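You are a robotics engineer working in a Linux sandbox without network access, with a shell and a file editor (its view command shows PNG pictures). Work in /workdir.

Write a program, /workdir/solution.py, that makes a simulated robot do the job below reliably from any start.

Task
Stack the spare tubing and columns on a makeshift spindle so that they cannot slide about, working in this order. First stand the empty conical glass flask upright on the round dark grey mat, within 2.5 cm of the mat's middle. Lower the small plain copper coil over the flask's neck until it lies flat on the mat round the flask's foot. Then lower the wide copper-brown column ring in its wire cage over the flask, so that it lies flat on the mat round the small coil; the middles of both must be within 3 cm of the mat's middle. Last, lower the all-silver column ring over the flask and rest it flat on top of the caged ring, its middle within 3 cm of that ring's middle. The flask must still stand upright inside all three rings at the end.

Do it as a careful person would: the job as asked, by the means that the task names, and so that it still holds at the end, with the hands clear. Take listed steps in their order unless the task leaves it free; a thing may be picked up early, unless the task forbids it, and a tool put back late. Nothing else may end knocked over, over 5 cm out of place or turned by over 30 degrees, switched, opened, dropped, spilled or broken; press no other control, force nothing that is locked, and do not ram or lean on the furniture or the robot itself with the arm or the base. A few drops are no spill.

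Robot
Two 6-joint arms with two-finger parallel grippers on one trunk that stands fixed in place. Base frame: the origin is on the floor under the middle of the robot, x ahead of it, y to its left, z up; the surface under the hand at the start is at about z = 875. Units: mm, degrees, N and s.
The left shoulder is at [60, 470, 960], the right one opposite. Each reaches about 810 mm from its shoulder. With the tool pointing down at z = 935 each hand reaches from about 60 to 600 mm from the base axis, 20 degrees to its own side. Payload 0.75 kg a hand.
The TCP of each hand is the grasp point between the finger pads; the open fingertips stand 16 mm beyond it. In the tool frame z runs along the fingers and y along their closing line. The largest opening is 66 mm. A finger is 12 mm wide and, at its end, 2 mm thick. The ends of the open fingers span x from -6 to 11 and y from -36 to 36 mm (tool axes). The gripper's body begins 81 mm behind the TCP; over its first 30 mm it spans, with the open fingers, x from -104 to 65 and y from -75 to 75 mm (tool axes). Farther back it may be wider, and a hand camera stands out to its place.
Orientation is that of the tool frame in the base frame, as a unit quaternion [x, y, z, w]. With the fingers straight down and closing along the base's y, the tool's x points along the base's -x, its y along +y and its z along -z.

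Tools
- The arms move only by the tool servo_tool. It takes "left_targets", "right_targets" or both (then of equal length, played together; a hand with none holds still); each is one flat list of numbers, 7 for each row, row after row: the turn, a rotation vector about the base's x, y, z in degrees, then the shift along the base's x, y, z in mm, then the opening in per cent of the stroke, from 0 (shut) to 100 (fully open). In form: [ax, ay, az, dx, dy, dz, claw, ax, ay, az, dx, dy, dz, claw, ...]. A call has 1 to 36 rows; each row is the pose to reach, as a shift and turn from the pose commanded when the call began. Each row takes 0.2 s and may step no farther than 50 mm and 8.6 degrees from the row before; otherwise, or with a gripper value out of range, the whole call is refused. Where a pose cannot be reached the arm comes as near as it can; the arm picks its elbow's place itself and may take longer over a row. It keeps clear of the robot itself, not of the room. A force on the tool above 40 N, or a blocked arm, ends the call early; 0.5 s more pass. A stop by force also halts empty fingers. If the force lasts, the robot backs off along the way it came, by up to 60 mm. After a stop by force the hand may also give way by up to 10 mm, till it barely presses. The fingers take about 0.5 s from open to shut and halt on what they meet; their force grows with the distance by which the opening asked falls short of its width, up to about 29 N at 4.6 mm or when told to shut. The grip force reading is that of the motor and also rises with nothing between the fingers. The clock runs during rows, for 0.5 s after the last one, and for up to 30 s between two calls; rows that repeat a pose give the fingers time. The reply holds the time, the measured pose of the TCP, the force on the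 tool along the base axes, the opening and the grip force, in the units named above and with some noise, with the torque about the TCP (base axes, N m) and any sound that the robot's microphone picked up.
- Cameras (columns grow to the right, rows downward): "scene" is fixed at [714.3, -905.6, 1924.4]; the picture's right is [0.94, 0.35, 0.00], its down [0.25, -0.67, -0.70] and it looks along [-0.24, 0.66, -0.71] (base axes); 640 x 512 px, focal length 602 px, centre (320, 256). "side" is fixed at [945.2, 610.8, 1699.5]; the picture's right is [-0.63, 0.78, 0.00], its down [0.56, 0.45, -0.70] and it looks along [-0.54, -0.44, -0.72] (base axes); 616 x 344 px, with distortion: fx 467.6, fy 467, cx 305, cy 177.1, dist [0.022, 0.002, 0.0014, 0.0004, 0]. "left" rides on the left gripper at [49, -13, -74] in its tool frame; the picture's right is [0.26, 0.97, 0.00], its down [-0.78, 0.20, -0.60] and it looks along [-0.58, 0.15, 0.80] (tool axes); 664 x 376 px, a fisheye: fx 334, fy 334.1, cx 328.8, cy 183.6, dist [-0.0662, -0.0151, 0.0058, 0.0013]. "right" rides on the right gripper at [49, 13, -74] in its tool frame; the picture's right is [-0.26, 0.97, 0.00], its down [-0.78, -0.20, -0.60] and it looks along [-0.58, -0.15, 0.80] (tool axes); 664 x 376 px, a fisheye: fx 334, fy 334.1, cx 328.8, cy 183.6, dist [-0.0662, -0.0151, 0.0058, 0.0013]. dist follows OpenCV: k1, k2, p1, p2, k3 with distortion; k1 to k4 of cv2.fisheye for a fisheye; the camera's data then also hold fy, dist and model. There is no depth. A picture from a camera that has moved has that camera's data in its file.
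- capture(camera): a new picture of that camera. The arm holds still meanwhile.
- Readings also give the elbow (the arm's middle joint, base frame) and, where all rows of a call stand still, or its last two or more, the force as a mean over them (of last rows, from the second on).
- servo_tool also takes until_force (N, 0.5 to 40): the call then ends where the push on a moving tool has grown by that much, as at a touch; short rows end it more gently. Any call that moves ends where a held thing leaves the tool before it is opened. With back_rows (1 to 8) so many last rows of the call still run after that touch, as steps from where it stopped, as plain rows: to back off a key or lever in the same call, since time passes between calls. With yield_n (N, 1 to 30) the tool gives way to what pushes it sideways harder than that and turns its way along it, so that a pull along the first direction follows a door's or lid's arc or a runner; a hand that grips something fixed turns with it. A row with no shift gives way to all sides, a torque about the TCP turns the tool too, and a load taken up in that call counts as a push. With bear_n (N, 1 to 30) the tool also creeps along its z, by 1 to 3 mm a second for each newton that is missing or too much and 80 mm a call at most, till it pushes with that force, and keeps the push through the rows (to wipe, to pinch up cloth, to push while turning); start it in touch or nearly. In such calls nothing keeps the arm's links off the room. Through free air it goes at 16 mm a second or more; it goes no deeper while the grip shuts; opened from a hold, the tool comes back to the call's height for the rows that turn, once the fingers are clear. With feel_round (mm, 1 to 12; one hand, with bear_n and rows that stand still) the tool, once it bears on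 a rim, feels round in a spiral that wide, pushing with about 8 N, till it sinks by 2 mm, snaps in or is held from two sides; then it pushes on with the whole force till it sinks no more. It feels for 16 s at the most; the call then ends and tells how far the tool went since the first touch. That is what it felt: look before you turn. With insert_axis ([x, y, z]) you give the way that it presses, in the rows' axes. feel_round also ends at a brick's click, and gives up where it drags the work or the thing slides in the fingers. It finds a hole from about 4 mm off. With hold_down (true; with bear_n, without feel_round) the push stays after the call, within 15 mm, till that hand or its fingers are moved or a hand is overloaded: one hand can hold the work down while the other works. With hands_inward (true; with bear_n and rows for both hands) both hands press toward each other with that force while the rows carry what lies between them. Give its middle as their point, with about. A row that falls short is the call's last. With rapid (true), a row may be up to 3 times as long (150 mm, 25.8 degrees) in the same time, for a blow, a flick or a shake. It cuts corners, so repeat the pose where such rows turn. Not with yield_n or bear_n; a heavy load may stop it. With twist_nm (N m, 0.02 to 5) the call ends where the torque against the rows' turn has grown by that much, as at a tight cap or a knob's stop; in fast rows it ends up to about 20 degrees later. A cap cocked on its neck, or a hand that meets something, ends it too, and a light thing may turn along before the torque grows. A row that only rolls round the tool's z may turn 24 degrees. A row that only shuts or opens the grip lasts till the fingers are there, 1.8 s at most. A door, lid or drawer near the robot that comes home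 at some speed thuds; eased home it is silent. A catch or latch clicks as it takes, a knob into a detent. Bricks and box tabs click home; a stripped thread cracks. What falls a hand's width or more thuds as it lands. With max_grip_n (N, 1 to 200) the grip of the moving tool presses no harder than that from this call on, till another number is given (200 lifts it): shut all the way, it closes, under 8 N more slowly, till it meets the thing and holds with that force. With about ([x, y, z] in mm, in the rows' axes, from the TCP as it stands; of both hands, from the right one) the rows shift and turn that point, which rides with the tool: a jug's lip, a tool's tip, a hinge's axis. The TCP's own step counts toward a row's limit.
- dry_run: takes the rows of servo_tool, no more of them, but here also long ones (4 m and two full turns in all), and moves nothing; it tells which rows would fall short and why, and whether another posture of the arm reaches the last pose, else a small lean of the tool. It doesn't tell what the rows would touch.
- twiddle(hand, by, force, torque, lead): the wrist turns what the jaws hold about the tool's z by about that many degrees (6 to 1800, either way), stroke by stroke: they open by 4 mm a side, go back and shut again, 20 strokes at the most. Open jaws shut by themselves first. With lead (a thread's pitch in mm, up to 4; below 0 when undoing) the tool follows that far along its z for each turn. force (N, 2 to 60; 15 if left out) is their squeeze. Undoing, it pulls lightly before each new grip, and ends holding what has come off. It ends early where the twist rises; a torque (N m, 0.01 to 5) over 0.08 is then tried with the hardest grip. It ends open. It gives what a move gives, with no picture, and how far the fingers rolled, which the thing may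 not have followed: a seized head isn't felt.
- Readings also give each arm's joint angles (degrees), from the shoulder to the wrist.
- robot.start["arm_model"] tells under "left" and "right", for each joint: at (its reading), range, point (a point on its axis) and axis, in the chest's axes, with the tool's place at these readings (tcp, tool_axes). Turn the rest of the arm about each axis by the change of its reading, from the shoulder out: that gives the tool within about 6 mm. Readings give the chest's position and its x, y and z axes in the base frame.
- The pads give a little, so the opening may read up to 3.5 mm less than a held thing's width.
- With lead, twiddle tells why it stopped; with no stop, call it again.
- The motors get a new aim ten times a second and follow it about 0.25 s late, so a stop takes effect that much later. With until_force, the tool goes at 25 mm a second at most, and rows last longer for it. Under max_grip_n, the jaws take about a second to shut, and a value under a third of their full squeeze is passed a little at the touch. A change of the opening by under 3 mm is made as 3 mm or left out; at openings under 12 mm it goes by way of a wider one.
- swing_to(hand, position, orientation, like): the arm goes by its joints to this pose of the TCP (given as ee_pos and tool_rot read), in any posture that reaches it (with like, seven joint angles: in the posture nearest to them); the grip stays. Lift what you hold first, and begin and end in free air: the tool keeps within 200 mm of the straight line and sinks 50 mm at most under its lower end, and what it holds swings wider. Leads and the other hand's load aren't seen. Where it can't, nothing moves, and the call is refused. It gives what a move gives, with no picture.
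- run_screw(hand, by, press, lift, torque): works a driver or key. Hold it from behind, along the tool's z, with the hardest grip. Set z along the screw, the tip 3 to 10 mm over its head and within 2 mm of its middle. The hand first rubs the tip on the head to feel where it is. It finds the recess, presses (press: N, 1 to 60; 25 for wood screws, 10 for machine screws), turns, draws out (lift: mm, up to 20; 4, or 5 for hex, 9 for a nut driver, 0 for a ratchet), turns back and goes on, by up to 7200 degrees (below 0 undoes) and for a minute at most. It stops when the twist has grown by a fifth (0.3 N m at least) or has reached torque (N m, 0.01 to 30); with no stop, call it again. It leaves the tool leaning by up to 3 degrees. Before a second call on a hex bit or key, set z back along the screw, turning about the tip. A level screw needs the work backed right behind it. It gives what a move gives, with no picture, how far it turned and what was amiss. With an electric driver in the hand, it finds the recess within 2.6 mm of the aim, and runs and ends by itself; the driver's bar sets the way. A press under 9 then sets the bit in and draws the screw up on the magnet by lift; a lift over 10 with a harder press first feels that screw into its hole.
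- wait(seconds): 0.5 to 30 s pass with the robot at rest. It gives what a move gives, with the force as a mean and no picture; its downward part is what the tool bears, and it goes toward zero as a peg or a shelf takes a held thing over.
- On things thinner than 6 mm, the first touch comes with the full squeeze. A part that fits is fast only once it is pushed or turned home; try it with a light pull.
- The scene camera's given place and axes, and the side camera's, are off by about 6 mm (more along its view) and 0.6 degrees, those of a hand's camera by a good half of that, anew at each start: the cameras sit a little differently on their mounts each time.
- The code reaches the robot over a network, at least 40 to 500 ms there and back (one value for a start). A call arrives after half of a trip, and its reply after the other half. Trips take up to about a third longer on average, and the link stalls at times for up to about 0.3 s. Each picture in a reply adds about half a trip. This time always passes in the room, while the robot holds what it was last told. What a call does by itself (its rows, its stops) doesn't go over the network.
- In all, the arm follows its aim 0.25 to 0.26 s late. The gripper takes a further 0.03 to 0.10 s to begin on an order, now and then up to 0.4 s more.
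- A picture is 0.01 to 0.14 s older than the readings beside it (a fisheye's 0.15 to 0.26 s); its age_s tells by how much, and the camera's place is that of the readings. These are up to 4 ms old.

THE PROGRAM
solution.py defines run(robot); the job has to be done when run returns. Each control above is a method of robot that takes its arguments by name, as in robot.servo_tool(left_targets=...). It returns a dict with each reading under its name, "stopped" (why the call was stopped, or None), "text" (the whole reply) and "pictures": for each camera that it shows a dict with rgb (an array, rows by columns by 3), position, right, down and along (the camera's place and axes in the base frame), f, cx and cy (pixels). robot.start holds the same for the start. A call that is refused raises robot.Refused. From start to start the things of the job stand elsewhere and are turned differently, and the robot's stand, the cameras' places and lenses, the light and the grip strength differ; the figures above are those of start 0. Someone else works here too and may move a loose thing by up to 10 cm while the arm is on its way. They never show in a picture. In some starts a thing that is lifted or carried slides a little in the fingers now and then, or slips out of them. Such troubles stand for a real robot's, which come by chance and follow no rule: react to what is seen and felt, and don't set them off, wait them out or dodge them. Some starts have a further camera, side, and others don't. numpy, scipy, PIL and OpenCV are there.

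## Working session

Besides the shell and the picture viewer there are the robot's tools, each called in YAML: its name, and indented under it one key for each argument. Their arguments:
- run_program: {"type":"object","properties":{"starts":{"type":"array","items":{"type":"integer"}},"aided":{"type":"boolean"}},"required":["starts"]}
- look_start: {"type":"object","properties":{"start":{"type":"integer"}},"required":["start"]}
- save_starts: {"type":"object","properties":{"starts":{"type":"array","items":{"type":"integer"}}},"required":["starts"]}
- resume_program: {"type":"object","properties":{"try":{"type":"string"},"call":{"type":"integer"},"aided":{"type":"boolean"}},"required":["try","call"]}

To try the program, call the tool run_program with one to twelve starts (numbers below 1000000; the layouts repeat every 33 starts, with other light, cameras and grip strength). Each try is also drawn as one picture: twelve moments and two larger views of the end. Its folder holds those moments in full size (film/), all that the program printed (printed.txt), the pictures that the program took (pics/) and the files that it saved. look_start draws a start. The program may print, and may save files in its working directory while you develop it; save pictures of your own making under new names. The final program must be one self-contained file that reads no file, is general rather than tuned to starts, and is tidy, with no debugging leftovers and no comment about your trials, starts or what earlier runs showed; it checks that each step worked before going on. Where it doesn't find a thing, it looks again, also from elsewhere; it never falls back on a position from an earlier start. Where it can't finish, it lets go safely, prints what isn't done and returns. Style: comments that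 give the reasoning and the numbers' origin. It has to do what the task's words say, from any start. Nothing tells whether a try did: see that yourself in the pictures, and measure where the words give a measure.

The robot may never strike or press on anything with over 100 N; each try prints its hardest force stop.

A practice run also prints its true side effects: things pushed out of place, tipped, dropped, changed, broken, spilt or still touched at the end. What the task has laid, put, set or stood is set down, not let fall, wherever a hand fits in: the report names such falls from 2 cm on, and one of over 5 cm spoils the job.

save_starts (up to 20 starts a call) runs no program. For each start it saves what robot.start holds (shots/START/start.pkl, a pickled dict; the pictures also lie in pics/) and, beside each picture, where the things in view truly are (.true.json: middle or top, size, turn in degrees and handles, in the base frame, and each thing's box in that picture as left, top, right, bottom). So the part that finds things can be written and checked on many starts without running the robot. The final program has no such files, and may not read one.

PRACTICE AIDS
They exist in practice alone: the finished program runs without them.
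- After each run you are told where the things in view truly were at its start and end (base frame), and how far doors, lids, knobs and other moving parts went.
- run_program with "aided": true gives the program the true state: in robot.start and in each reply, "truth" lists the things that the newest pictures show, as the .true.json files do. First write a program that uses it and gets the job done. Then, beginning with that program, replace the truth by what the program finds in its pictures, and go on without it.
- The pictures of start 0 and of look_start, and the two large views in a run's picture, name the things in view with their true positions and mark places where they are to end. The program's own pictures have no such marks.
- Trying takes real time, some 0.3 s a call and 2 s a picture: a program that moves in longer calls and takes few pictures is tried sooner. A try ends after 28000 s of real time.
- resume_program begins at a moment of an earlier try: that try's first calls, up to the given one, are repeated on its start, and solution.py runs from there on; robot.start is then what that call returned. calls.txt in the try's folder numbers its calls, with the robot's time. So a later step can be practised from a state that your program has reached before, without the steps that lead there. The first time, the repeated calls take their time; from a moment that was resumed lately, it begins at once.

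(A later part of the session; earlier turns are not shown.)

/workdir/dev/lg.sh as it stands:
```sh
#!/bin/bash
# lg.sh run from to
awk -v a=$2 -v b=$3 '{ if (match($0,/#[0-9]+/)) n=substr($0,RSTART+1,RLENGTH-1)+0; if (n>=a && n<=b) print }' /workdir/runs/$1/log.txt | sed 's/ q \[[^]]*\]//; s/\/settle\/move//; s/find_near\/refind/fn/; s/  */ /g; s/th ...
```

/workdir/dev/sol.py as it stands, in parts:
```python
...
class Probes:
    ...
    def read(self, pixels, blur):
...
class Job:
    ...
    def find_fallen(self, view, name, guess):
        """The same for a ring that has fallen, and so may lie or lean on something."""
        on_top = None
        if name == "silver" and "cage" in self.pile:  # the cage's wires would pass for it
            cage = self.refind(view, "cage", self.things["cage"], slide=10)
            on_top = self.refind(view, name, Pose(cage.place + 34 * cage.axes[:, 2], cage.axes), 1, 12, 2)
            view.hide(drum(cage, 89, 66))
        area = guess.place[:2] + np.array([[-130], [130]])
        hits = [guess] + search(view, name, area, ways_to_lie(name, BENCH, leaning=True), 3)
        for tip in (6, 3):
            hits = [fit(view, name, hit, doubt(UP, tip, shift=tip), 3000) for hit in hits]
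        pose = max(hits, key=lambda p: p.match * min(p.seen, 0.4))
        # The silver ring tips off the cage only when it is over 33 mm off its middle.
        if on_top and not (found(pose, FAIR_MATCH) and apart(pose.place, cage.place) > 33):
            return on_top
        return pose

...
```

```bash
cd /workdir; python dev/rs.py 020; dev/lg.sh 020_start53 28 60 200
```

```text
== 020_start50 ['#191', '358s']
   !! plan {'coil': ['stack/travel', 1, 5], 'cage': ['stack/travel', 1, 1], 'silver': ['stack/travel', 1, 0]}
   !! stack/travel the left arm was stopped: injected drop
   ** moved cage [336.0, 455.0, 892.0] -> [338.0, 446.0, 892.0] tilt 0 at call 90
   !! stack/travel the left arm was stopped: injected drop
   ** moved silver [432.0, -420.0, 892.0] -> [422.0, -345.0, 892.0] tilt 0 at call 130
   !! stack/travel the right arm was stopped: injected drop
   !! stack/travel the right arm was stopped: stopped in row 10 (right hand): the held thing left the tool; the commanded pose is now the measured one
   ** moved silver [380.0, -241.0, 892.0] -> [379.0, -239.0, 904.0] tilt 8 at call 174
   end: flask 2 coil 4 cage 6 silver 3 z [931, 886, 895, 929] tilt [0, 0, 0, 0]
   low: 16:ack/check_hold:flask 0.18/0.54; 48:ep/find_fallen:coil 0.15/1.00; 48:ep/find_fallen:coil 0.06/1.00; 48:ep/find_fallen:coil 0.15/1.00; 48:ep/find_fallen:coil 0.05/1.00; 97:ep/find_fallen:cage 0.04/0.88; 97:ep/find_fallen:cage 0.04/0.88; 131:tch/pick/sight:silver 0.05/0.57; 131:tch/pick/sight:silver 0.39/0.18; 131:tch/pick/sight:silver 0.08/0.37; 131:tch/pick/sight:silver 0.03/0.84; 141:ick/check_hold:silver 0.27/0.48; 148:ep/find_fallen:cage 0.21/0.19; 148:ep/find_fallen:silver 0.02/1.00
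== 020_start51 ['#170', '293s']
   !! plan {'coil': ['stack/travel', 1, 3], 'cage': ['stack/travel', 1, 5], 'silver': ['stack/carry/settle/move', 1, 2]}
   ** moved flask [498.0, 135.0, 928.0] -> [436.0, 105.0, 928.0] tilt 0 at call 5
   !! stack/travel the left arm was stopped: injected drop
   ** moved coil [348.0, 59.0, 885.0] -> [342.0, 58.0, 885.0] tilt 1 at call 60
   !! stack/travel the left arm was stopped: injected drop
   ** moved cage [321.0, 104.0, 894.0] -> [316.0, 100.0, 895.0] tilt 2 at call 104
   ** moved silver [405.0, -288.0, 892.0] -> [401.0, -278.0, 893.0] tilt 0 at call 131
   !! stack/carry/settle/move the right arm was stopped: injected drop
   end: flask 4 coil 6 cage 9 silver 2 z [931, 886, 895, 929] tilt [0, 0, 0, 0]
   low: 6:tch/pick/sight:flask 0.18/1.00; 6:tch/pick/sight:flask 0.15/0.53; 6:tch/pick/sight:flask 0.09/0.59; 44:ep/find_fallen:coil 0.04/1.00; 44:ep/find_fallen:coil 0.12/1.00; 44:ep/find_fallen:coil 0.07/1.00; 44:ep/find_fallen:coil 0.04/1.00; 44:ep/find_fallen:coil 0.07/1.00; 92:ep/find_fallen:cage 0.07/0.64; 92:ep/find_fallen:cage 0.07/0.64; 141:ep/find_fallen:silver 0.21/0.81; 141:ep/find_fallen:silver 0.08/0.17; 141:ep/find_fallen:silver 0.23/0.51; 141:ep/find_fallen:silver 0.01/0.28
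== 020_start53 ['#58', '117s']
   !! plan {'coil': ['stack/carry/settle/move', 1, 0], 'cage': ['stack/travel', 1, 4], 'silver': ['stack/carry/settle/move', 2, 0]}
   ** moved coil [354.0, 215.0, 883.0] -> [348.0, 216.0, 883.0] tilt 0 at call 38
   ** moved flask [377.0, -1.0, 931.0] -> [462.0, -79.0, 930.0] tilt 4 at call 44
   #44 76s stack/carry/settle/move l n3 [ 377.5   45.7 1017.3] F [-6.5 11.2 -2.9] w 0.0 20.4 q [  62   17   82  -28   58 -123] injected drop flask:462,-79,874,t4 coil:199,124,19,t19 ['heard: thud, thud']
   !! stack/carry/settle/move the left arm was stopped: injected drop
   !! fetch/pick/azimuth the left hand does not reach that far with the copper coil
   !! fetch/pick/azimuth the left hand does not reach that far with the copper coil
   !! fetch/pick/azimuth the left hand does not reach that far with the copper coil
   !! fetch/pick/azimuth the left hand does not reach that far with the copper coil
   end: flask 116 coil 217 cage 410 silver 641 z [930, 51, 892, 892] tilt [4, 19, 0, 0]
   low: 49:ep/find_fallen:coil 0.01/1.00; 49:ep/find_fallen:coil 0.10/1.00; 49:ep/find_fallen:coil 0.25/1.00; 49:ep/find_fallen:coil 0.02/1.00; 49:ep/find_fallen:coil 0.11/1.00; 49:ep/find_fallen:coil 0.26/1.00; 51:ct/first_fault:flask 0.04/1.00; 51:ct/first_fault:flask 0.27/0.51; 51:ct/first_fault:mat 0.11/0.66; 51:ct/first_fault:mat 0.10/0.52; 53:ct/first_fault:mat 0.08/1.00; 53:ct/first_fault:mat 0.12/0.85; 53:ct/first_fault:mat 0.12/0.71
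#28 55s fetch/pick/move l n10 [ 319.6 244.7 1043.8] F [ 7.8 -13.3 1.6] w 37.7 0.1 flask:377,-1,878,t0 coil:354,215,875,t0 
 fit#29 fetch/pick/sight/fn coil [346.8 208.8 873.9] d[-7.7 -0.2 -1.1] tilt [-0.3 0.9] m 0.48 s 0.66 true-off [-7.2 -6.2 -1.1] t0
#30 58s fetch/pick l n6 [312.4 250.9 940.4] F [ 0.1 -2.5 6.9] w 37.7 0.2 flask:377,-1,878,t0 coil:354,215,875,t0 
 fit#31 fetch/pick/sight/fn coil [347.5 210.4 873.1] d[-1.8 0.7 -1.2] tilt [-0.9 -1.6] m 0.45 s 0.65 true-off [-6.5 -4.6 -1.9] t0
#32 60s fetch/pick l n5 [309.9 251.1 893.6] F [ 2.3 -2.5 5.4] w 37.7 0.2 flask:377,-1,878,t0 coil:354,215,875,t0 
 fit#33 fetch/pick/sight/fn coil [345.7 211.7 871.7] d[ 0.1 0.1 -0.4] tilt [ 0.4 -0.3] m 0.48 s 0.67 true-off [-8.3 -3.3 -3.3] t0
#34 62s fetch/pick/feel_down/move l n2 [310.6 249.4 890. ] F [-0.5 -0.4 4.4] w 37.7 0.0 flask:377,-1,878,t0 coil:354,215,875,t0 
#35 63s fetch/pick/feel_down/move l n2 [310.4 249.2 887.9] F [ 1.2 -0.7 7.5] w 37.7 0.7 flask:377,-1,878,t0 coil:354,215,875,t0 
#36 64s fetch/pick/feel_down/move l n2 [310.6 249.1 887.6] F [-5.7 8.4 13.7] w 38.2 1.5 flask:377,-1,878,t0 coil:354,215,875,t0 
#37 65s fetch/pick/move l n2 [310.4 249.7 888. ] F [ 1.7 -4.1 -2.6] w 37.2 0.1 flask:377,-1,878,t0 coil:354,215,875,t0 
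** moved coil [354.0, 215.0, 883.0] -> [348.0, 216.0, 883.0] tilt 0 at call 38
#38 66s fetch/pick/grip l n3 [309.9 250.1 887.8] F [ 3.2 -4.5 0.9] w 10.6 28.0 flask:377,-1,878,t0 coil:348,216,875,t0 
#39 68s fetch/pick/move l n3 [309.8 249.3 897.1] F [ 0.7 0.7 -11.9] w 10.6 27.9 flask:377,-1,878,t0 coil:348,216,883,t0 
 fit#40 fetch/pick/check_hold coil [339.4 212.3 882.1] d[-5.6 0.8 1.2] tilt [0.3 0.7] m 0.54 s 0.53 true-off [-8.6 -3.7 -1.9] t0
#41 72s stack/travel l n18 [ 348.1 79. 1027.7] F [-8.4 13.7 -4. ] w 10.3 28.1 flask:377,-1,878,t0 coil:345,33,1008,t3 
 fit#42 stack/check_hold coil [ 338.8 31.8 1013. ] d[ 0.6 -0.6 -0.5] tilt [0.2 1. ] m 0.48 s 0.53 true-off [-6.2 -1.2 2. ] t2
 fit#42 stack/fn flask [371.1 -2.5 879.5] d[-1.8 1.5 1.4] tilt [ 1.3 -0.2] m 0.54 s 0.74 true-off [-5.9 -1.5 1.5] t0
** moved flask [377.0, -1.0, 931.0] -> [462.0, -79.0, 930.0] tilt 4 at call 44
#44 76s stack/carry l n3 [ 377.5 45.7 1017.3] F [-6.5 11.2 -2.9] w 0.0 20.4 injected drop flask:462,-79,874,t4 coil:199,124,19,t19 ['heard: thud, thud']
!! stack/carry the left arm was stopped: injected drop
#45 78s take_stock r n0 [ 318.6 -472.5 1112.9] F [ 1.3 -0.2 -0.2] w 66.0 0.1 flask:462,-79,874,t4 coil:199,124,19,t19 
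#46 79s sweep/look_down/make_way/park/rise/move l n2 [ 378.4 44.6 1035.3] F [-4.7 9.3 -8.6] w 0.0 19.7 flask:462,-79,874,t4 coil:199,124,19,t19 
#47 84s sweep/look_down/make_way/park/move l n25 [ 321.7 468.7 1103.7] F [10.3 -1.1 3.6] w 0.0 19.4 flask:462,-79,874,t4 coil:199,124,19,t19 
#48 90s sweep/look_down/move r n26 [ 366.7 -0.2 1098.6] F [ -8.8 -20.4 -7.3] w 66.0 0.2 flask:462,-79,874,t4 coil:199,124,19,t19 
 fit#49 sweep/find_fallen coil [370.5 -6.6 866.6] d[ 2.2 -4.8 -8.4] tilt [-1.8 5. ] m 0.01 s 1.00 true-off [ 171.5 -130.6 823.6] t19
 fit#49 sweep/find_fallen coil [540.9 86.2 911.9] d[25.1 15.5 12.8] tilt [ 3. 55.9] m 0.39 s 1.00 true-off [341.9 -37.8 868.9] t19
 fit#49 sweep/find_fallen coil [526.6 -96.1 899. ] d[ 13.8 -13.9 -0.1] tilt [-1.9 40.8] m 0.10 s 1.00 true-off [ 327.6 -220.1 856. ] t19
 fit#49 sweep/find_fallen coil [544.7 129.9 909.3] d[19.9 -9.8 10.2] tilt [ 3. 55.6] m 0.25 s 1.00 true-off [345.7 5.9 866.3] t19
 fit#49 sweep/find_fallen coil [370.7 -6.9 865.2] d[ 0.2 -0.3 -1.4] tilt [-2.2 5.5] m 0.02 s 1.00 true-off [ 171.7 -130.9 822.2] t19
 fit#49 sweep/find_fallen coil [542.5 81.7 909.1] d[ 1.5 -4.5 -2.8] tilt [ 3.1 56. ] m 0.39 s 1.00 true-off [343.5 -42.3 866.1] t19
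 fit#49 sweep/find_fallen coil [532.2 -99.4 900.4] d[ 5.7 -3.3 1.4] tilt [ 1.4 47.6] m 0.11 s 1.00 true-off [ 333.2 -223.4 857.4] t19
 fit#49 sweep/find_fallen coil [544.2 125.9 910.3] d[-0.5 -4. 0.9] tilt [ 3.4 56. ] m 0.26 s 1.00 true-off [345.2 1.9 867.3] t19
#50 95s inspect/look_down/move r n2 [ 368.5 -4.2 1075.8] F [ 8.7 23.8 4.9] w 66.0 0.0 flask:462,-79,874,t4 coil:199,124,19,t19 
 fit#51 inspect/first_fault/fn flask [406.2 -31.1 882.7] d[ 35.7 -25.1 1.4] tilt [-3.1 -5.2] m 0.04 s 1.00 true-off [-55.8 47.9 5.7] t4
 fit#51 inspect/first_fault/fn flask [454.6 -62. 878.3] d[-3.4 12.4 -3. ] tilt [7.1 3.7] m 0.57 s 0.63 true-off [-7.4 17. 1.3] t4
 fit#51 inspect/first_fault/fn flask [454.2 -62. 879.8] d[-24.8 21.4 -1.5] tilt [6.9 3.4] m 0.59 s 0.63 true-off [-7.8 17. 2.8] t4
 fit#51 inspect/first_fault/fn flask [458.1 -63.4 873.9] d[ 42.1 -22. -7.5] tilt [-1.2 -8. ] m 0.27 s 0.51 true-off [-3.9 15.6 -3.1] t4
 fit#51 inspect/first_fault/fn mat [ 471.5 -121.2 907.7] d[ 6.2 -36.3 17.1] tilt [-5.8 -2.8] m 0.11 s 0.66 true-off [ 94.5 -121.2 33.2] t0
 fit#51 inspect/first_fault/fn mat [386.5 -10. 881.6] d[ 1.6 -0.7 -9. ] tilt [-0.5 -2.2] m 0.49 s 0.77 true-off [ 9.5 -10. 7.1] t0
 fit#51 inspect/first_fault/fn mat [383.8 -11. 880.8] d[34.9 13.3 -9.8] tilt [ 1.3 -6.1] m 0.49 s 0.76 true-off [ 6.8 -11. 6.3] t0
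 fit#51 inspect/first_fault/fn mat [ 490.2 -172.2 894.1] d[-2.7 -0.8 3.5] tilt [-0.2 -0. ] m 0.10 s 0.52 true-off [ 113.2 -172.2 19.6] t0
#52 99s inspect/look_down/move r n7 [ 462.7 -85.6 1134.4] F [-3. -3.1 -9.5] w 66.0 0.0 flask:462,-79,874,t4 coil:199,124,19,t19 
 fit#53 inspect/first_fault/fn flask [468.6 -92. 885.2] d[ 3.2 -7.2 -8.4] tilt [-1.9 0.3] m 0.37 s 1.00 true-off [ 6.6 -13. 8.2] t4
 fit#53 inspect/first_fault/fn mat [423.9 -62.2 874.2] d[-46. 21.7 -8. ] tilt [0.4 3.4] m 0.08 s 1.00 true-off [ 46.9 -62.2 -0.3] t0
 fit#53 inspect/first_fault/fn mat [391.7 -4.8 872.4] d[ 2.2 0.5 -9.8] tilt [-2. -0.9] m 0.45 s 0.84 true-off [14.7 -4.8 -2.1] t0
 fit#53 inspect/first_fault/fn mat [ 600.9 -106.9 874.2] d[ 7.5 3.5 -7.9] tilt [0.3 0.7] m 0.12 s 0.85 true-off [ 223.9 -106.9 -0.3] t0
 fit#53 inspect/first_fault/fn mat [ 590.3 -206.9 888. ] d[-6.1 5.4 5.9] tilt [-2.3 0.3] m 0.12 s 0.71 true-off [ 213.3 -206.9 13.5] t0
#54 107s fetch/pick/make_way/park/move r n23 [ 320.1 -473.7 1112.3] F [13.8 1.7 9.2] w 66.0 0.1 flask:462,-79,874,t4 coil:199,124,19,t19 
!! fetch/pick/azimuth the left hand does not reach that far with the copper coil
#55 108s take_stock r n0 [ 319.9 -473.7 1112.1] F [12.1 1.2 7.4] w 66.0 0.1 flask:462,-79,874,t4 coil:199,124,19,t19 
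!! fetch/pick/azimuth the left hand does not reach that far with the copper coil
#56 112s take_stock r n0 [ 319.6 -473.8 1111.8] F [10.6 0.6 5.4] w 66.0 0.2 flask:462,-79,874,t4 coil:199,124,19,t19 
!! fetch/pick/azimuth the left hand does not reach that far with the copper coil
#57 114s take_stock r n0 [ 319.4 -473.9 1111.7] F [9.7 1.2 4.7] w 66.0 0.1 flask:462,-79,874,t4 coil:199,124,19,t19 
!! fetch/pick/azimuth the left hand does not reach that far with the copper coil
#58 117s take_stock r n0 [ 319.2 -474. 1111.7] F [ 7. -0.4 3.6] w 66.0 0.0 flask:462,-79,874,t4 coil:199,124,19,t19 
END {'flask': ([462.0, -79.0, 930.0], 4), 'mat': ([377.0, 0.0, 876.0], 0), 'coil': ([199.0, 124.0, 51.0], 19), 'cage': ([331.0, 407.0, 892.0], 0), 'silver': ([403.0, -230.0, 892.0], 0)}
```

View /workdir/runs/020_start53/film.png

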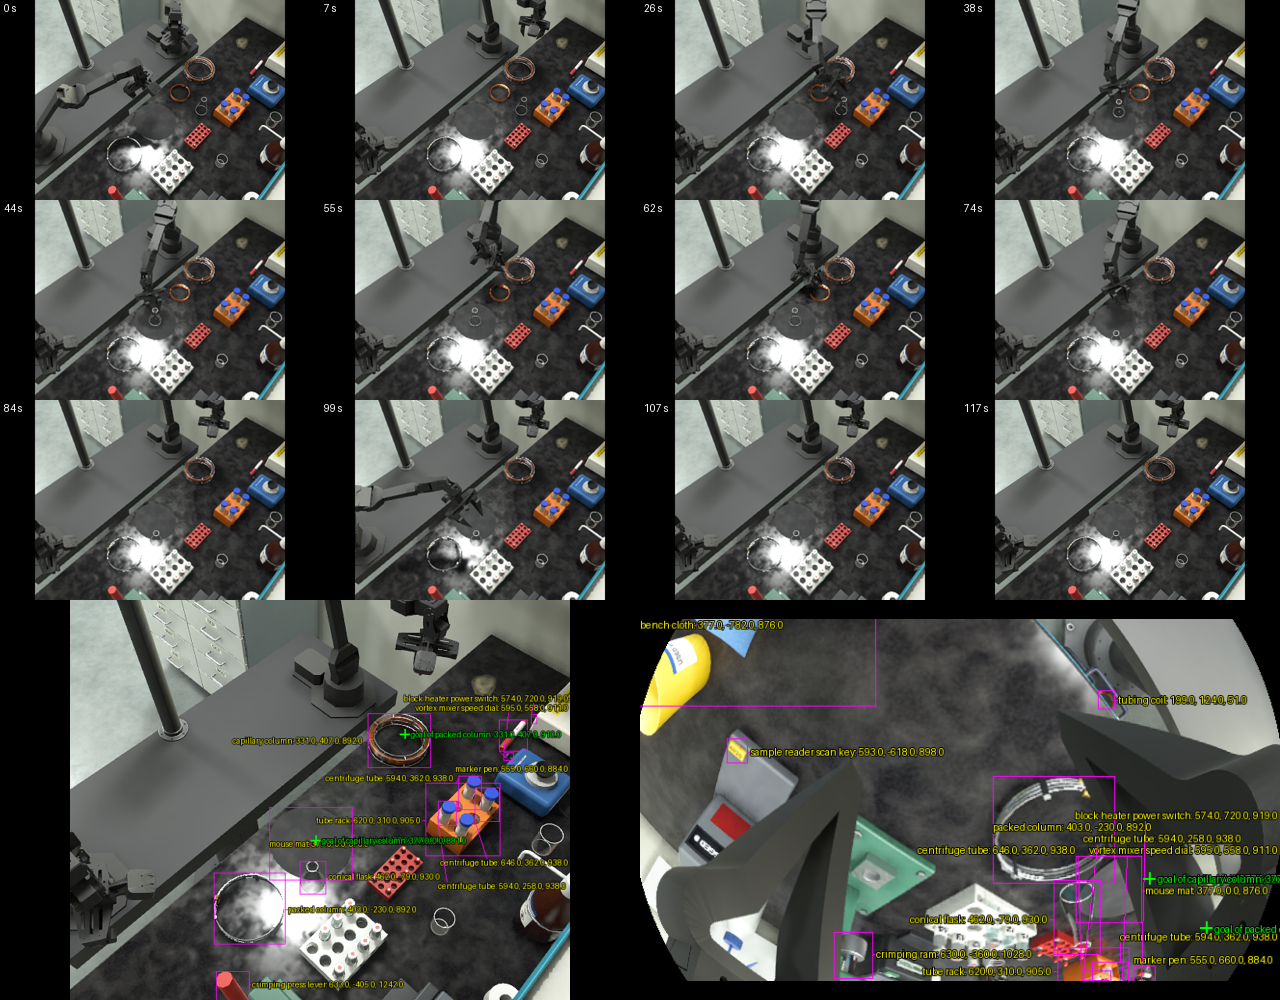

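```bash
cd /workdir/dev; python - <<'EOF'
s=open('sol.py').read()
def rep(a,b,n=1):
    global s
    assert s.count(a)==n,(s.count(a),a)
    s=s.replace(a,b)
rep('''        pose = max(hits, key=lambda p: p.match * min(p.seen, 0.4))
        # The silver''','''        pose = max(hits, key=lambda p: p.match * min(p.seen, 0.4) * (p.tilt < 40))  # no ring rests steeper
        if pose.tilt >= 40:
            pose = guess
        # The silver''')
rep('''        pose = max(hits, key=lambda p: p.match * min(p.seen, 0.4) * (p.tilt < 40))  # no ring rests steeper
        if pose.tilt >= 40:
            pose = guess
''','''        # Nearly edge on, a ring's outline fits any straight edge.
        pose = max([guess] + [p for p in hits if p.tilt < 40], key=lambda p: p.match * min(p.seen, 0.4))
''')
open('sol.py','w').write(s)
EOF
python -c "import sol"; mv provoke.json provoke_drop.json
```

```text
(no output)
```

run_program:
  starts: [47,53,55,56,57,58,59,60]
  aided: true

```text
start 47: the program ran to its end; ended at 189 s after 107 calls; force stops 0; side effects: none; picture: runs/021_start47/film.png
truly, at the start (base frame, mm): conical flask middle [516.0, 150.0, 928.0], turned 17.0 degrees; mouse mat middle [390.0, -50.0, 876.0], turned -90.0 degrees; tubing coil middle [313.0, 126.0, 883.0], turned -7.0 degrees; capillary column middle [370.0, 406.0, 892.0], turned 7.0 degrees; packed column middle [342.0, -287.0, 892.0], turned -82.0 degrees; crimp cap middle [580.0, -130.0, 958.0], turned -90.0 degrees; autosampler vial middle [568.0, -25.0, 896.0], turned -90.0 degrees; crimp cap middle [580.0, -170.0, 958.0], turned -90.0 degrees; headspace vial middle [580.0, -130.0, 918.0], turned -90.0 degrees; centrifuge tube middle [594.0, 208.0, 938.0], turned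 -90.0 degrees; autosampler vial middle [568.0, 41.0, 896.0], turned -90.0 degrees; crimp cap middle [580.0, -210.0, 958.0], turned -90.0 degrees; headspace vial middle [580.0, -170.0, 918.0], turned -90.0 degrees; autosampler vial middle [568.0, 85.0, 896.0], turned -90.0 degrees; centrifuge tube middle [594.0, 312.0, 938.0], turned -90.0 degrees; vial rack middle [590.0, 30.0, 885.0], turned -90.0 degrees
truly, at the end (base frame, mm): conical flask middle [390.0, -51.0, 931.0], turned -22.0 degrees; mouse mat middle [390.0, -50.0, 876.0], turned -90.0 degrees; tubing coil middle [389.0, -48.0, 886.0], turned -32.0 degrees; capillary column middle [387.0, -48.0, 895.0], turned -106.0 degrees; packed column middle [389.0, -46.0, 929.0], turned -31.0 degrees; crimping ram middle [630.0, -410.0, 1028.0], slid to -0.0 (shut 0.0, open 45.0); vortex mixer speed dial middle [595.0, 508.0, 911.0], turned to 0.0 degrees (shut 0.0, open 240.0); marker pen middle [555.0, 610.0, 884.0], turned -86.0 degrees; centrifuge tube middle [594.0, 312.0, 938.0], turned -90.0 degrees; block heater power switch middle [574.0, 670.0, 919.0], turned to -0.0 degrees (shut 0.0, open 20.0); sample reader scan key middle [593.0, -668.0, 898.0], slid to -0.0 (shut 0.0, open 2.0); crimp cap middle [580.0, -210.0, 958.0], turned -90.0 degrees; block heater heat dial middle [564.0, 718.0, 917.0], turned to 0.0 degrees (shut 0.0, open 270.0); centrifuge tube middle [646.0, 312.0, 938.0], turned -90.0 degrees; vortex mixer cup middle [700.0, 480.0, 973.0], slid to -0.0 (shut 0.0, open 3.0); headspace vial middle [580.0, -210.0, 918.0], turned -90.0 degrees
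truly, parts that move: crimping ram slides from 0 (shut) to 45 (open) mm: -0 at the start, -0 to -0 on the way, -0 at the end; vortex mixer speed dial turns from 0 (shut) to 240 (open) degrees: 0 at the start, 0 to 0 on the way, 0 at the end; block heater power switch turns from 0 (shut) to 20 (open) degrees: -0 at the start, -0 to -0 on the way, -0 at the end; sample prep upper drawer slides from 0 (shut) to 360 (open) mm: 0 at the start, 0 to 0 on the way, 0 at the end; block heater heat dial turns from 0 (shut) to 270 (open) degrees: 0 at the start, 0 to 0 on the way, 0 at the end; vortex mixer cup slides from 0 (shut) to 3 (open) mm: -0 at the start, -0 to -0 on the way, -0 at the end; sample reader scan key slides from 0 (shut) to 2 (open) mm: -0 at the start, -0 to -0 on the way, -0 at the end; sample prep lower drawer slides from 0 (shut) to 360 (open) mm: 0 at the start, 0 to 0 on the way, 0 at the end
The stack stands.

start 53: the program ran to its end; ended at 252 s after 129 calls; force stops 0; side effects: none; picture: runs/021_start53/film.png
truly, at the start (base frame, mm): conical flask middle [505.0, 214.0, 928.0], turned -71.0 degrees; mouse mat middle [377.0, 0.0, 876.0], turned -87.0 degrees; tubing coil middle [354.0, 215.0, 883.0], turned 1.0 degrees; capillary column middle [331.0, 407.0, 892.0], turned -173.0 degrees; packed column middle [403.0, -230.0, 892.0], turned 96.0 degrees; crimp cap middle [580.0, -80.0, 958.0], turned -90.0 degrees; crimp cap middle [580.0, -120.0, 958.0], turned -90.0 degrees; autosampler vial middle [568.0, 25.0, 896.0], turned -90.0 degrees; headspace vial middle [580.0, -80.0, 918.0], turned -90.0 degrees; crimp cap middle [580.0, -160.0, 958.0], turned -90.0 degrees; headspace vial middle [580.0, -120.0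, 918.0], turned -90.0 degrees; autosampler vial middle [568.0, 91.0, 896.0], turned -90.0 degrees; headspace vial middle [580.0, -160.0, 918.0], turned -90.0 degrees; autosampler vial middle [568.0, 135.0, 896.0], turned -90.0 degrees; vial rack middle [590.0, 80.0, 885.0], turned -90.0 degrees; autosampler vial middle [612.0, 25.0, 896.0], turned -90.0 degrees
truly, at the end (base frame, mm): conical flask middle [378.0, 0.0, 931.0], turned -105.0 degrees; mouse mat middle [377.0, 0.0, 876.0], turned -87.0 degrees; tubing coil middle [375.0, 0.0, 886.0], turned -45.0 degrees; capillary column middle [373.0, 1.0, 895.0], turned 63.0 degrees; packed column middle [375.0, 4.0, 929.0], turned 150.0 degrees; crimping ram middle [630.0, -360.0, 1028.0], slid to -0.0 (shut 0.0, open 45.0); centrifuge tube middle [594.0, 362.0, 938.0], turned -90.0 degrees; crimping press lever middle [633.0, -405.0, 1242.0], turned to -0.0 degrees (shut 0.0, open 65.0); vortex mixer speed dial middle [595.0, 558.0, 911.0], turned to 0.0 degrees (shut 0.0, open 240.0); sample reader scan key middle [593.0, -618.0, 898.0], slid to -0.0 (shut 0.0, open 2.0); marker pen middle [555.0, 660.0, 884.0], turned -86.0 degrees; centrifuge tube middle [646.0, 362.0, 938.0], turned -90.0 degrees; centrifuge tube middle [594.0, 258.0, 938.0], turned -90.0 degrees; bench cloth middle [377.0, -782.0, 876.0], its own corners [[266.0, -668.0, 876.0], [261.0, -885.0, 877.0], [481.0, -892.0, 876.0], [486.0, -674.0, 877.0]], 100% lying open; tube rack middle [620.0, 310.0, 905.0], turned -90.0 degrees; block heater power switch middle [574.0, 720.0, 919.0], turned to -0.0 degrees (shut 0.0, open 20.0)
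truly, parts that move: crimping ram slides from 0 (shut) to 45 (open) mm: -0 at the start, -0 to -0 on the way, -0 at the end; crimping press lever turns from 0 (shut) to 65 (open) degrees: -0 at the start, -0 to -0 on the way, -0 at the end; vortex mixer speed dial turns from 0 (shut) to 240 (open) degrees: 0 at the start, 0 to 0 on the way, 0 at the end; sample prep upper drawer slides from 0 (shut) to 360 (open) mm: 0 at the start, 0 to 0 on the way, 0 at the end; block heater power switch turns from 0 (shut) to 20 (open) degrees: -0 at the start, -0 to -0 on the way, -0 at the end; sample reader scan key slides from 0 (shut) to 2 (open) mm: -0 at the start, -0 to -0 on the way, -0 at the end; sample prep lower drawer slides from 0 (shut) to 360 (open) mm: 0 at the start, 0 to 0 on the way, 0 at the end
Setback: the left arm was stopped: stopped in row 7 (left hand): the held thing left the tool; the commanded pose is now the measured one
The stack stands.

start 55: the program ran to its end; ended at 229 s after 135 calls; force stops 0; side effects: none; picture: runs/021_start55/film.png
truly, at the start (base frame, mm): conical flask middle [497.0, 39.0, 928.0], turned -44.0 degrees; mouse mat middle [409.0, -112.0, 876.0], turned -91.0 degrees; tubing coil middle [345.0, 78.0, 883.0], turned -30.0 degrees; capillary column middle [362.0, 351.0, 892.0], turned -91.0 degrees; packed column middle [419.0, -478.0, 892.0], turned -58.0 degrees; crimp cap middle [580.0, -180.0, 958.0], turned -90.0 degrees; autosampler vial middle [568.0, -75.0, 896.0], turned -90.0 degrees; autosampler vial middle [568.0, -9.0, 896.0], turned -90.0 degrees; crimp cap middle [580.0, -220.0, 958.0], turned -90.0 degrees; headspace vial middle [580.0, -180.0, 918.0], turned -90.0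 degrees; centrifuge tube middle [594.0, 158.0, 938.0], turned -90.0 degrees; autosampler vial middle [568.0, 35.0, 896.0], turned -90.0 degrees; headspace vial middle [580.0, -220.0, 918.0], turned -90.0 degrees; vial rack middle [590.0, -20.0, 885.0], turned -90.0 degrees; crimp cap middle [580.0, -260.0, 958.0], turned -90.0 degrees; autosampler vial middle [612.0, -75.0, 896.0], turned -90.0 degrees
truly, at the end (base frame, mm): conical flask middle [407.0, -112.0, 931.0], turned -39.0 degrees; mouse mat middle [409.0, -112.0, 876.0], turned -91.0 degrees; tubing coil middle [403.0, -115.0, 886.0], turned -48.0 degrees; capillary column middle [401.0, -115.0, 895.0], turned -127.0 degrees; packed column middle [404.0, -114.0, 929.0], turned 43.0 degrees; crimping ram middle [630.0, -460.0, 1028.0], slid to -0.0 (shut 0.0, open 45.0); marker pen middle [555.0, 560.0, 884.0], turned -86.0 degrees; vortex mixer speed dial middle [595.0, 458.0, 911.0], turned to 0.0 degrees (shut 0.0, open 240.0); crimping press lever middle [633.0, -505.0, 1242.0], turned to -0.0 degrees (shut 0.0, open 65.0); crimp cap middle [580.0, -260.0, 958.0], turned -90.0 degrees; block heater heat dial middle [564.0, 668.0, 917.0], turned to 0.0 degrees (shut 0.0, open 270.0); headspace vial middle [580.0, -260.0, 918.0], turned -90.0 degrees; centrifuge tube middle [594.0, 262.0, 938.0], turned -90.0 degrees; crimp cap middle [580.0, -220.0, 958.0], turned -90.0 degrees; vial upper drawer middle [440.0, -365.0, 734.0], slid to 0.0 (shut 0.0, open 360.0); headspace vial middle [580.0, -220.0, 918.0], turned -90.0 degrees
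truly, parts that move: crimping ram slides from 0 (shut) to 45 (open) mm: -0 at the start, -0 to -0 on the way, -0 at the end; crimping press lever turns from 0 (shut) to 65 (open) degrees: -0 at the start, -0 to -0 on the way, -0 at the end; vortex mixer speed dial turns from 0 (shut) to 240 (open) degrees: 0 at the start, 0 to 0 on the way, 0 at the end; sample prep upper drawer slides from 0 (shut) to 360 (open) mm: 0 at the start, 0 to 0 on the way, 0 at the end; vortex mixer cup slides from 0 (shut) to 3 (open) mm: -0 at the start, -0 to -0 on the way, -0 at the end; vial upper drawer slides from 0 (shut) to 360 (open) mm: 0 at the start, 0 to 0 on the way, 0 at the end; block heater power switch turns from 0 (shut) to 20 (open) degrees: -0 at the start, -0 to -0 on the way, -0 at the end; block heater heat dial turns from 0 (shut) to 270 (open) degrees: 0 at the start, 0 to 0 on the way, 0 at the end
The stack stands.

start 56: the program ran to its end; ended at 214 s after 110 calls; force stops 0; side effects: none; picture: runs/021_start56/film.png
truly, at the start (base frame, mm): conical flask middle [455.0, 191.0, 928.0], turned -96.0 degrees; mouse mat middle [429.0, -57.0, 876.0], turned -4.0 degrees; tubing coil middle [350.0, 150.0, 883.0], turned -90.0 degrees; capillary column middle [447.0, 332.0, 892.0], turned 85.0 degrees; packed column middle [367.0, -364.0, 892.0], turned -168.0 degrees; crimp cap middle [580.0, -130.0, 958.0], turned -90.0 degrees; crimp cap middle [580.0, -170.0, 958.0], turned -90.0 degrees; headspace vial middle [580.0, -130.0, 918.0], turned -90.0 degrees; autosampler vial middle [568.0, -25.0, 896.0], turned -90.0 degrees; centrifuge tube middle [594.0, 208.0, 938.0], turned -90.0 degrees; crimp cap middle [580.0,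 -210.0, 958.0], turned -90.0 degrees; headspace vial middle [580.0, -170.0, 918.0], turned -90.0 degrees; autosampler vial middle [568.0, 41.0, 896.0], turned -90.0 degrees; headspace vial middle [580.0, -210.0, 918.0], turned -90.0 degrees; centrifuge tube middle [594.0, 312.0, 938.0], turned -90.0 degrees; autosampler vial middle [568.0, 85.0, 896.0], turned -90.0 degrees
truly, at the end (base frame, mm): conical flask middle [430.0, -56.0, 931.0], turned -156.0 degrees; mouse mat middle [429.0, -57.0, 876.0], turned -4.0 degrees; tubing coil middle [429.0, -53.0, 886.0], turned -129.0 degrees; capillary column middle [428.0, -51.0, 895.0], turned 2.0 degrees; packed column middle [425.0, -52.0, 929.0], turned -81.0 degrees; crimping ram middle [630.0, -410.0, 1028.0], slid to -0.0 (shut 0.0, open 45.0); crimping press lever middle [633.0, -455.0, 1242.0], turned to -0.0 degrees (shut 0.0, open 65.0); vortex mixer speed dial middle [595.0, 508.0, 911.0], turned to 0.0 degrees (shut 0.0, open 240.0); marker pen middle [555.0, 610.0, 884.0], turned -86.0 degrees; centrifuge tube middle [594.0, 312.0, 938.0], turned -90.0 degrees; block heater power switch middle [574.0, 670.0, 919.0], turned to -0.0 degrees (shut 0.0, open 20.0); crimp cap middle [580.0, -210.0, 958.0], turned -90.0 degrees; sample reader scan key middle [593.0, -668.0, 898.0], slid to -0.0 (shut 0.0, open 2.0); block heater heat dial middle [564.0, 718.0, 917.0], turned to 0.0 degrees (shut 0.0, open 270.0); centrifuge tube middle [646.0, 312.0, 938.0], turned -90.0 degrees; vortex mixer cup middle [700.0, 480.0, 973.0], slid to -0.0 (shut 0.0, open 3.0)
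truly, parts that move: crimping ram slides from 0 (shut) to 45 (open) mm: -0 at the start, -0 to -0 on the way, -0 at the end; crimping press lever turns from 0 (shut) to 65 (open) degrees: -0 at the start, -0 to -0 on the way, -0 at the end; vortex mixer speed dial turns from 0 (shut) to 240 (open) degrees: 0 at the start, 0 to 0 on the way, 0 at the end; sample prep upper drawer slides from 0 (shut) to 360 (open) mm: 0 at the start, 0 to 0 on the way, 0 at the end; block heater heat dial turns from 0 (shut) to 270 (open) degrees: 0 at the start, 0 to 0 on the way, 0 at the end; vortex mixer cup slides from 0 (shut) to 3 (open) mm: -0 at the start, -0 to -0 on the way, -0 at the end; sample reader scan key slides from 0 (shut) to 2 (open) mm: -0 at the start, -0 to -0 on the way, -0 at the end; vial upper drawer slides from 0 (shut) to 360 (open) mm: 0 at the start, 0 to 0 on the way, 0 at the end
The stack stands.

start 57: the program ran to its end; ended at 396 s after 197 calls; force stops 0; side effects: none; picture: runs/021_start57/film.png
truly, at the start (base frame, mm): conical flask middle [463.0, 147.0, 928.0], turned -84.0 degrees; mouse mat middle [411.0, -183.0, 876.0], turned -86.0 degrees; tubing coil middle [318.0, 94.0, 883.0], turned 34.0 degrees; capillary column middle [398.0, 372.0, 892.0], turned 78.0 degrees; packed column middle [391.0, -415.0, 892.0], turned -169.0 degrees; centrifuge tube middle [594.0, 262.0, 938.0], turned -90.0 degrees; centrifuge tube middle [594.0, 158.0, 938.0], turned -90.0 degrees; tube rack middle [620.0, 210.0, 905.0], turned -90.0 degrees; centrifuge tube middle [646.0, 262.0, 938.0], turned -90.0 degrees; centrifuge tube middle [646.0, 158.0, 938.0], turned -90.0 degrees; crimp cap middle [580.0, -180.0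, 958.0], turned -90.0 degrees; autosampler vial middle [568.0, 35.0, 896.0], turned -90.0 degrees; autosampler vial middle [568.0, -75.0, 896.0], turned -90.0 degrees; crimp cap middle [580.0, -220.0, 958.0], turned -90.0 degrees; autosampler vial middle [568.0, -9.0, 896.0], turned -90.0 degrees; headspace vial middle [580.0, -180.0, 918.0], turned -90.0 degrees
truly, at the end (base frame, mm): conical flask middle [410.0, -185.0, 931.0], turned -128.0 degrees; mouse mat middle [411.0, -181.0, 876.0], turned -86.0 degrees; tubing coil middle [408.0, -191.0, 886.0], turned 24.0 degrees; capillary column middle [409.0, -187.0, 895.0], turned -22.0 degrees; packed column middle [411.0, -187.0, 929.0], turned -132.0 degrees; crimping ram middle [630.0, -460.0, 1028.0], slid to -0.0 (shut 0.0, open 45.0); marker pen middle [555.0, 560.0, 884.0], turned -86.0 degrees; vortex mixer speed dial middle [595.0, 458.0, 911.0], turned to 0.0 degrees (shut 0.0, open 240.0); crimping press lever middle [633.0, -505.0, 1242.0], turned to -0.0 degrees (shut 0.0, open 65.0); block heater power switch middle [574.0, 620.0, 919.0], turned to -0.0 degrees (shut 0.0, open 20.0); crimp cap middle [580.0, -260.0, 958.0], turned -90.0 degrees; block heater heat dial middle [564.0, 668.0, 917.0], turned to 0.0 degrees (shut 0.0, open 270.0); headspace vial middle [580.0, -260.0, 918.0], turned -90.0 degrees; centrifuge tube middle [594.0, 262.0, 938.0], turned -90.0 degrees; crimp cap middle [580.0, -220.0, 958.0], turned -90.0 degrees; vial upper drawer middle [440.0, -365.0, 734.0], slid to 0.0 (shut 0.0, open 360.0)
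truly, parts that move: crimping ram slides from 0 (shut) to 45 (open) mm: -0 at the start, -0 to -0 on the way, -0 at the end; crimping press lever turns from 0 (shut) to 65 (open) degrees: -0 at the start, -0 to -0 on the way, -0 at the end; vortex mixer speed dial turns from 0 (shut) to 240 (open) degrees: 0 at the start, 0 to 0 on the way, 0 at the end; block heater heat dial turns from 0 (shut) to 270 (open) degrees: 0 at the start, 0 to 0 on the way, 0 at the end; sample prep upper drawer slides from 0 (shut) to 360 (open) mm: 0 at the start, 0 to 0 on the way, 0 at the end; vial upper drawer slides from 0 (shut) to 360 (open) mm: 0 at the start, 0 to 0 on the way, 0 at the end; block heater power switch turns from 0 (shut) to 20 (open) degrees: -0 at the start, -0 to -0 on the way, -0 at the end; vortex mixer cup slides from 0 (shut) to 3 (open) mm: -0 at the start, -0 to -0 on the way, -0 at the end
Setback: the left arm was stopped: stopped in row 13 (left hand): the held thing left the tool; the commanded pose is now the measured one
Setback: the right arm was stopped: stopped in row 5 (right hand): the held thing left the tool; the commanded pose is now the measured one
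The stack stands.

start 58: the program ran to its end; ended at 201 s after 110 calls; force stops 0; side effects: none; picture: runs/021_start58/film.png
truly, at the start (base frame, mm): conical flask middle [490.0, 160.0, 928.0], turned -90.0 degrees; mouse mat middle [390.0, 0.0, 876.0], turned -90.0 degrees; tubing coil middle [385.0, 173.0, 883.0], turned 90.0 degrees; capillary column middle [450.0, 463.0, 892.0], turned -89.0 degrees; packed column middle [392.0, -295.0, 892.0], turned 70.0 degrees; crimp cap middle [580.0, -80.0, 958.0], turned -90.0 degrees; crimp cap middle [580.0, -120.0, 958.0], turned -90.0 degrees; headspace vial middle [580.0, -80.0, 918.0], turned -90.0 degrees; autosampler vial middle [568.0, 25.0, 896.0], turned -90.0 degrees; crimp cap middle [580.0, -160.0, 958.0], turned -90.0 degrees; headspace vial middle [580.0, -120.0, 918.0], turned -90.0 degrees; headspace vial middle [580.0, -160.0, 918.0], turned -90.0 degrees; autosampler vial middle [568.0, 91.0, 896.0], turned -90.0 degrees; centrifuge tube middle [594.0, 258.0, 938.0], turned -90.0 degrees; autosampler vial middle [568.0, 135.0, 896.0], turned -90.0 degrees; autosampler vial middle [612.0, 25.0, 896.0], turned -90.0 degrees
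truly, at the end (base frame, mm): conical flask middle [393.0, 3.0, 931.0], turned -124.0 degrees; mouse mat middle [390.0, 0.0, 876.0], turned -90.0 degrees; tubing coil middle [392.0, 9.0, 886.0], turned 48.0 degrees; capillary column middle [392.0, 9.0, 895.0], turned 151.0 degrees; packed column middle [393.0, 11.0, 929.0], turned 152.0 degrees; crimping ram middle [630.0, -360.0, 1028.0], slid to -0.0 (shut 0.0, open 45.0); centrifuge tube middle [594.0, 362.0, 938.0], turned -90.0 degrees; crimping press lever middle [633.0, -405.0, 1242.0], turned to -0.0 degrees (shut 0.0, open 65.0); vortex mixer speed dial middle [595.0, 558.0, 911.0], turned to 0.0 degrees (shut 0.0, open 240.0); sample reader scan key middle [593.0, -618.0, 898.0], slid to -0.0 (shut 0.0, open 2.0); marker pen middle [555.0, 660.0, 884.0], turned -86.0 degrees; centrifuge tube middle [646.0, 362.0, 938.0], turned -90.0 degrees; centrifuge tube middle [594.0, 258.0, 938.0], turned -90.0 degrees; bench cloth middle [377.0, -782.0, 876.0], its own corners [[266.0, -668.0, 876.0], [261.0, -885.0, 877.0], [481.0, -892.0, 876.0], [486.0, -674.0, 877.0]], 100% lying open; tube rack middle [620.0, 310.0, 905.0], turned -90.0 degrees; vortex mixer cup middle [700.0, 530.0, 973.0], slid to -0.0 (shut 0.0, open 3.0)
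truly, parts that move: crimping ram slides from 0 (shut) to 45 (open) mm: -0 at the start, -0 to -0 on the way, -0 at the end; crimping press lever turns from 0 (shut) to 65 (open) degrees: -0 at the start, -0 to -0 on the way, -0 at the end; vortex mixer speed dial turns from 0 (shut) to 240 (open) degrees: 0 at the start, 0 to 0 on the way, 0 at the end; sample prep upper drawer slides from 0 (shut) to 360 (open) mm: 0 at the start, 0 to 0 on the way, 0 at the end; vortex mixer cup slides from 0 (shut) to 3 (open) mm: -0 at the start, -0 to -0 on the way, -0 at the end; block heater power switch turns from 0 (shut) to 20 (open) degrees: -0 at the start, -0 to -0 on the way, -0 at the end; sample prep lower drawer slides from 0 (shut) to 360 (open) mm: 0 at the start, 0 to 0 on the way, 0 at the end; sample reader scan key slides from 0 (shut) to 2 (open) mm: -0 at the start, -0 to -0 on the way, -0 at the end
The stack stands.

start 59: the program ran to its end; ended at 188 s after 114 calls; force stops 0; side effects: none; picture: runs/021_start59/film.png
truly, at the start (base frame, mm): conical flask middle [540.0, 160.0, 928.0], turned -90.0 degrees; mouse mat middle [459.0, -19.0, 876.0], turned 80.0 degrees; tubing coil middle [427.0, 208.0, 883.0], turned -86.0 degrees; capillary column middle [427.0, 429.0, 892.0], turned -44.0 degrees; packed column middle [495.0, -243.0, 892.0], turned 81.0 degrees; crimp cap middle [630.0, -80.0, 958.0], turned -90.0 degrees; crimp cap middle [630.0, -120.0, 958.0], turned -90.0 degrees; headspace vial middle [630.0, -80.0, 918.0], turned -90.0 degrees; autosampler vial middle [618.0, 25.0, 896.0], turned -90.0 degrees; crimp cap middle [630.0, -160.0, 958.0], turned -90.0 degrees; headspace vial middle [630.0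, -120.0, 918.0], turned -90.0 degrees; headspace vial middle [630.0, -160.0, 918.0], turned -90.0 degrees; centrifuge tube middle [644.0, 258.0, 938.0], turned -90.0 degrees; autosampler vial middle [618.0, 91.0, 896.0], turned -90.0 degrees; autosampler vial middle [618.0, 135.0, 896.0], turned -90.0 degrees; vial rack middle [640.0, 80.0, 885.0], turned -90.0 degrees
truly, at the end (base frame, mm): conical flask middle [463.0, -15.0, 931.0], turned -114.0 degrees; mouse mat middle [458.0, -22.0, 876.0], turned 80.0 degrees; tubing coil middle [457.0, -12.0, 886.0], turned -133.0 degrees; capillary column middle [455.0, -10.0, 895.0], turned -164.0 degrees; packed column middle [457.0, -7.0, 929.0], turned 145.0 degrees; centrifuge tube middle [644.0, 362.0, 938.0], turned -90.0 degrees; crimping ram middle [680.0, -360.0, 1028.0], slid to -0.0 (shut 0.0, open 45.0); vortex mixer speed dial middle [645.0, 558.0, 911.0], turned to 0.0 degrees (shut 0.0, open 240.0); crimping press lever middle [683.0, -405.0, 1242.0], turned to -0.0 degrees (shut 0.0, open 65.0); bench cloth middle [427.0, -782.0, 876.0], its own corners [[316.0, -668.0, 876.0], [311.0, -885.0, 877.0], [531.0, -892.0, 876.0], [536.0, -674.0, 877.0]], 100% lying open; marker pen middle [605.0, 660.0, 884.0], turned -86.0 degrees; sample reader scan key middle [643.0, -618.0, 898.0], slid to -0.0 (shut 0.0, open 2.0); centrifuge tube middle [644.0, 258.0, 938.0], turned -90.0 degrees; centrifuge tube middle [696.0, 362.0, 938.0], turned -90.0 degrees; tube rack middle [670.0, 310.0, 905.0], turned -90.0 degrees
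truly, parts that move: crimping ram slides from 0 (shut) to 45 (open) mm: -0 at the start, -0 to -0 on the way, -0 at the end; crimping press lever turns from 0 (shut) to 65 (open) degrees: -0 at the start, -0 to -0 on the way, -0 at the end; sample reader scan key slides from 0 (shut) to 2 (open) mm: -0 at the start, -0 to -0 on the way, -0 at the end; vortex mixer speed dial turns from 0 (shut) to 240 (open) degrees: 0 at the start, 0 to 0 on the way, 0 at the end; sample prep upper drawer slides from 0 (shut) to 360 (open) mm: 0 at the start, 0 to 0 on the way, 0 at the end; sample prep lower drawer slides from 0 (shut) to 360 (open) mm: 0 at the start, 0 to 0 on the way, 0 at the end; vial upper drawer slides from 0 (shut) to 360 (open) mm: 0 at the start, 0 to 0 on the way, 0 at the end; block heater power switch turns from 0 (shut) to 20 (open) degrees: -0 at the start, -0 to -0 on the way, -0 at the end
The stack stands.

start 60: the program ran to its end; ended at 225 s after 134 calls; force stops 0; side effects: none; picture: runs/021_start60/film.png
truly, at the start (base frame, mm): conical flask middle [470.0, 139.0, 928.0], turned -109.0 degrees; mouse mat middle [375.0, -143.0, 876.0], turned 151.0 degrees; tubing coil middle [322.0, 195.0, 883.0], turned -173.0 degrees; capillary column middle [377.0, 393.0, 892.0], turned -167.0 degrees; packed column middle [412.0, -462.0, 892.0], turned -24.0 degrees; block heater heat dial middle [564.0, 668.0, 917.0], turned to 0.0 degrees (shut 0.0, open 270.0); autosampler vial middle [568.0, -75.0, 896.0], turned -90.0 degrees; autosampler vial middle [568.0, -9.0, 896.0], turned -90.0 degrees; crimp cap middle [580.0, -180.0, 958.0], turned -90.0 degrees; block heater power switch middle [574.0, 620.0,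 919.0], turned to -0.0 degrees (shut 0.0, open 20.0); autosampler vial middle [568.0, 35.0, 896.0], turned -90.0 degrees; headspace vial middle [580.0, -180.0, 918.0], turned -90.0 degrees; crimp cap middle [580.0, -220.0, 958.0], turned -90.0 degrees; vial rack middle [590.0, -20.0, 885.0], turned -90.0 degrees; headspace vial middle [580.0, -220.0, 918.0], turned -90.0 degrees; marker pen middle [555.0, 560.0, 884.0], turned -86.0 degrees
truly, at the end (base frame, mm): conical flask middle [374.0, -142.0, 931.0], turned -157.0 degrees; mouse mat middle [376.0, -143.0, 876.0], turned 151.0 degrees; tubing coil middle [373.0, -144.0, 886.0], turned 164.0 degrees; capillary column middle [370.0, -143.0, 895.0], turned 78.0 degrees; packed column middle [374.0, -144.0, 929.0], turned 28.0 degrees; crimping ram middle [630.0, -460.0, 1028.0], slid to -0.0 (shut 0.0, open 45.0); crimping press lever middle [633.0, -505.0, 1242.0], turned to -0.0 degrees (shut 0.0, open 65.0); marker pen middle [555.0, 560.0, 884.0], turned -86.0 degrees; vortex mixer speed dial middle [595.0, 458.0, 911.0], turned to 0.0 degrees (shut 0.0, open 240.0); block heater power switch middle [574.0, 620.0, 919.0], turned to -0.0 degrees (shut 0.0, open 20.0); crimp cap middle [580.0, -260.0, 958.0], turned -90.0 degrees; block heater heat dial middle [564.0, 668.0, 917.0], turned to 0.0 degrees (shut 0.0, open 270.0); headspace vial middle [580.0, -260.0, 918.0], turned -90.0 degrees; crimp cap middle [580.0, -220.0, 958.0], turned -90.0 degrees; centrifuge tube middle [594.0, 262.0, 938.0], turned -90.0 degrees; vial upper drawer middle [440.0, -365.0, 734.0], slid to 0.0 (shut 0.0, open 360.0)
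truly, parts that move: block heater heat dial turns from 0 (shut) to 270 (open) degrees: 0 at the start, 0 to 0 on the way, 0 at the end; block heater power switch turns from 0 (shut) to 20 (open) degrees: -0 at the start, -0 to -0 on the way, -0 at the end; crimping ram slides from 0 (shut) to 45 (open) mm: -0 at the start, -0 to -0 on the way, -0 at the end; crimping press lever turns from 0 (shut) to 65 (open) degrees: -0 at the start, -0 to -0 on the way, -0 at the end; vial upper drawer slides from 0 (shut) to 360 (open) mm: 0 at the start, 0 to 0 on the way, 0 at the end; vortex mixer speed dial turns from 0 (shut) to 240 (open) degrees: 0 at the start, 0 to 0 on the way, 0 at the end; sample prep upper drawer slides from 0 (shut) to 360 (open) mm: 0 at the start, 0 to 0 on the way, 0 at the end
The stack stands.
```

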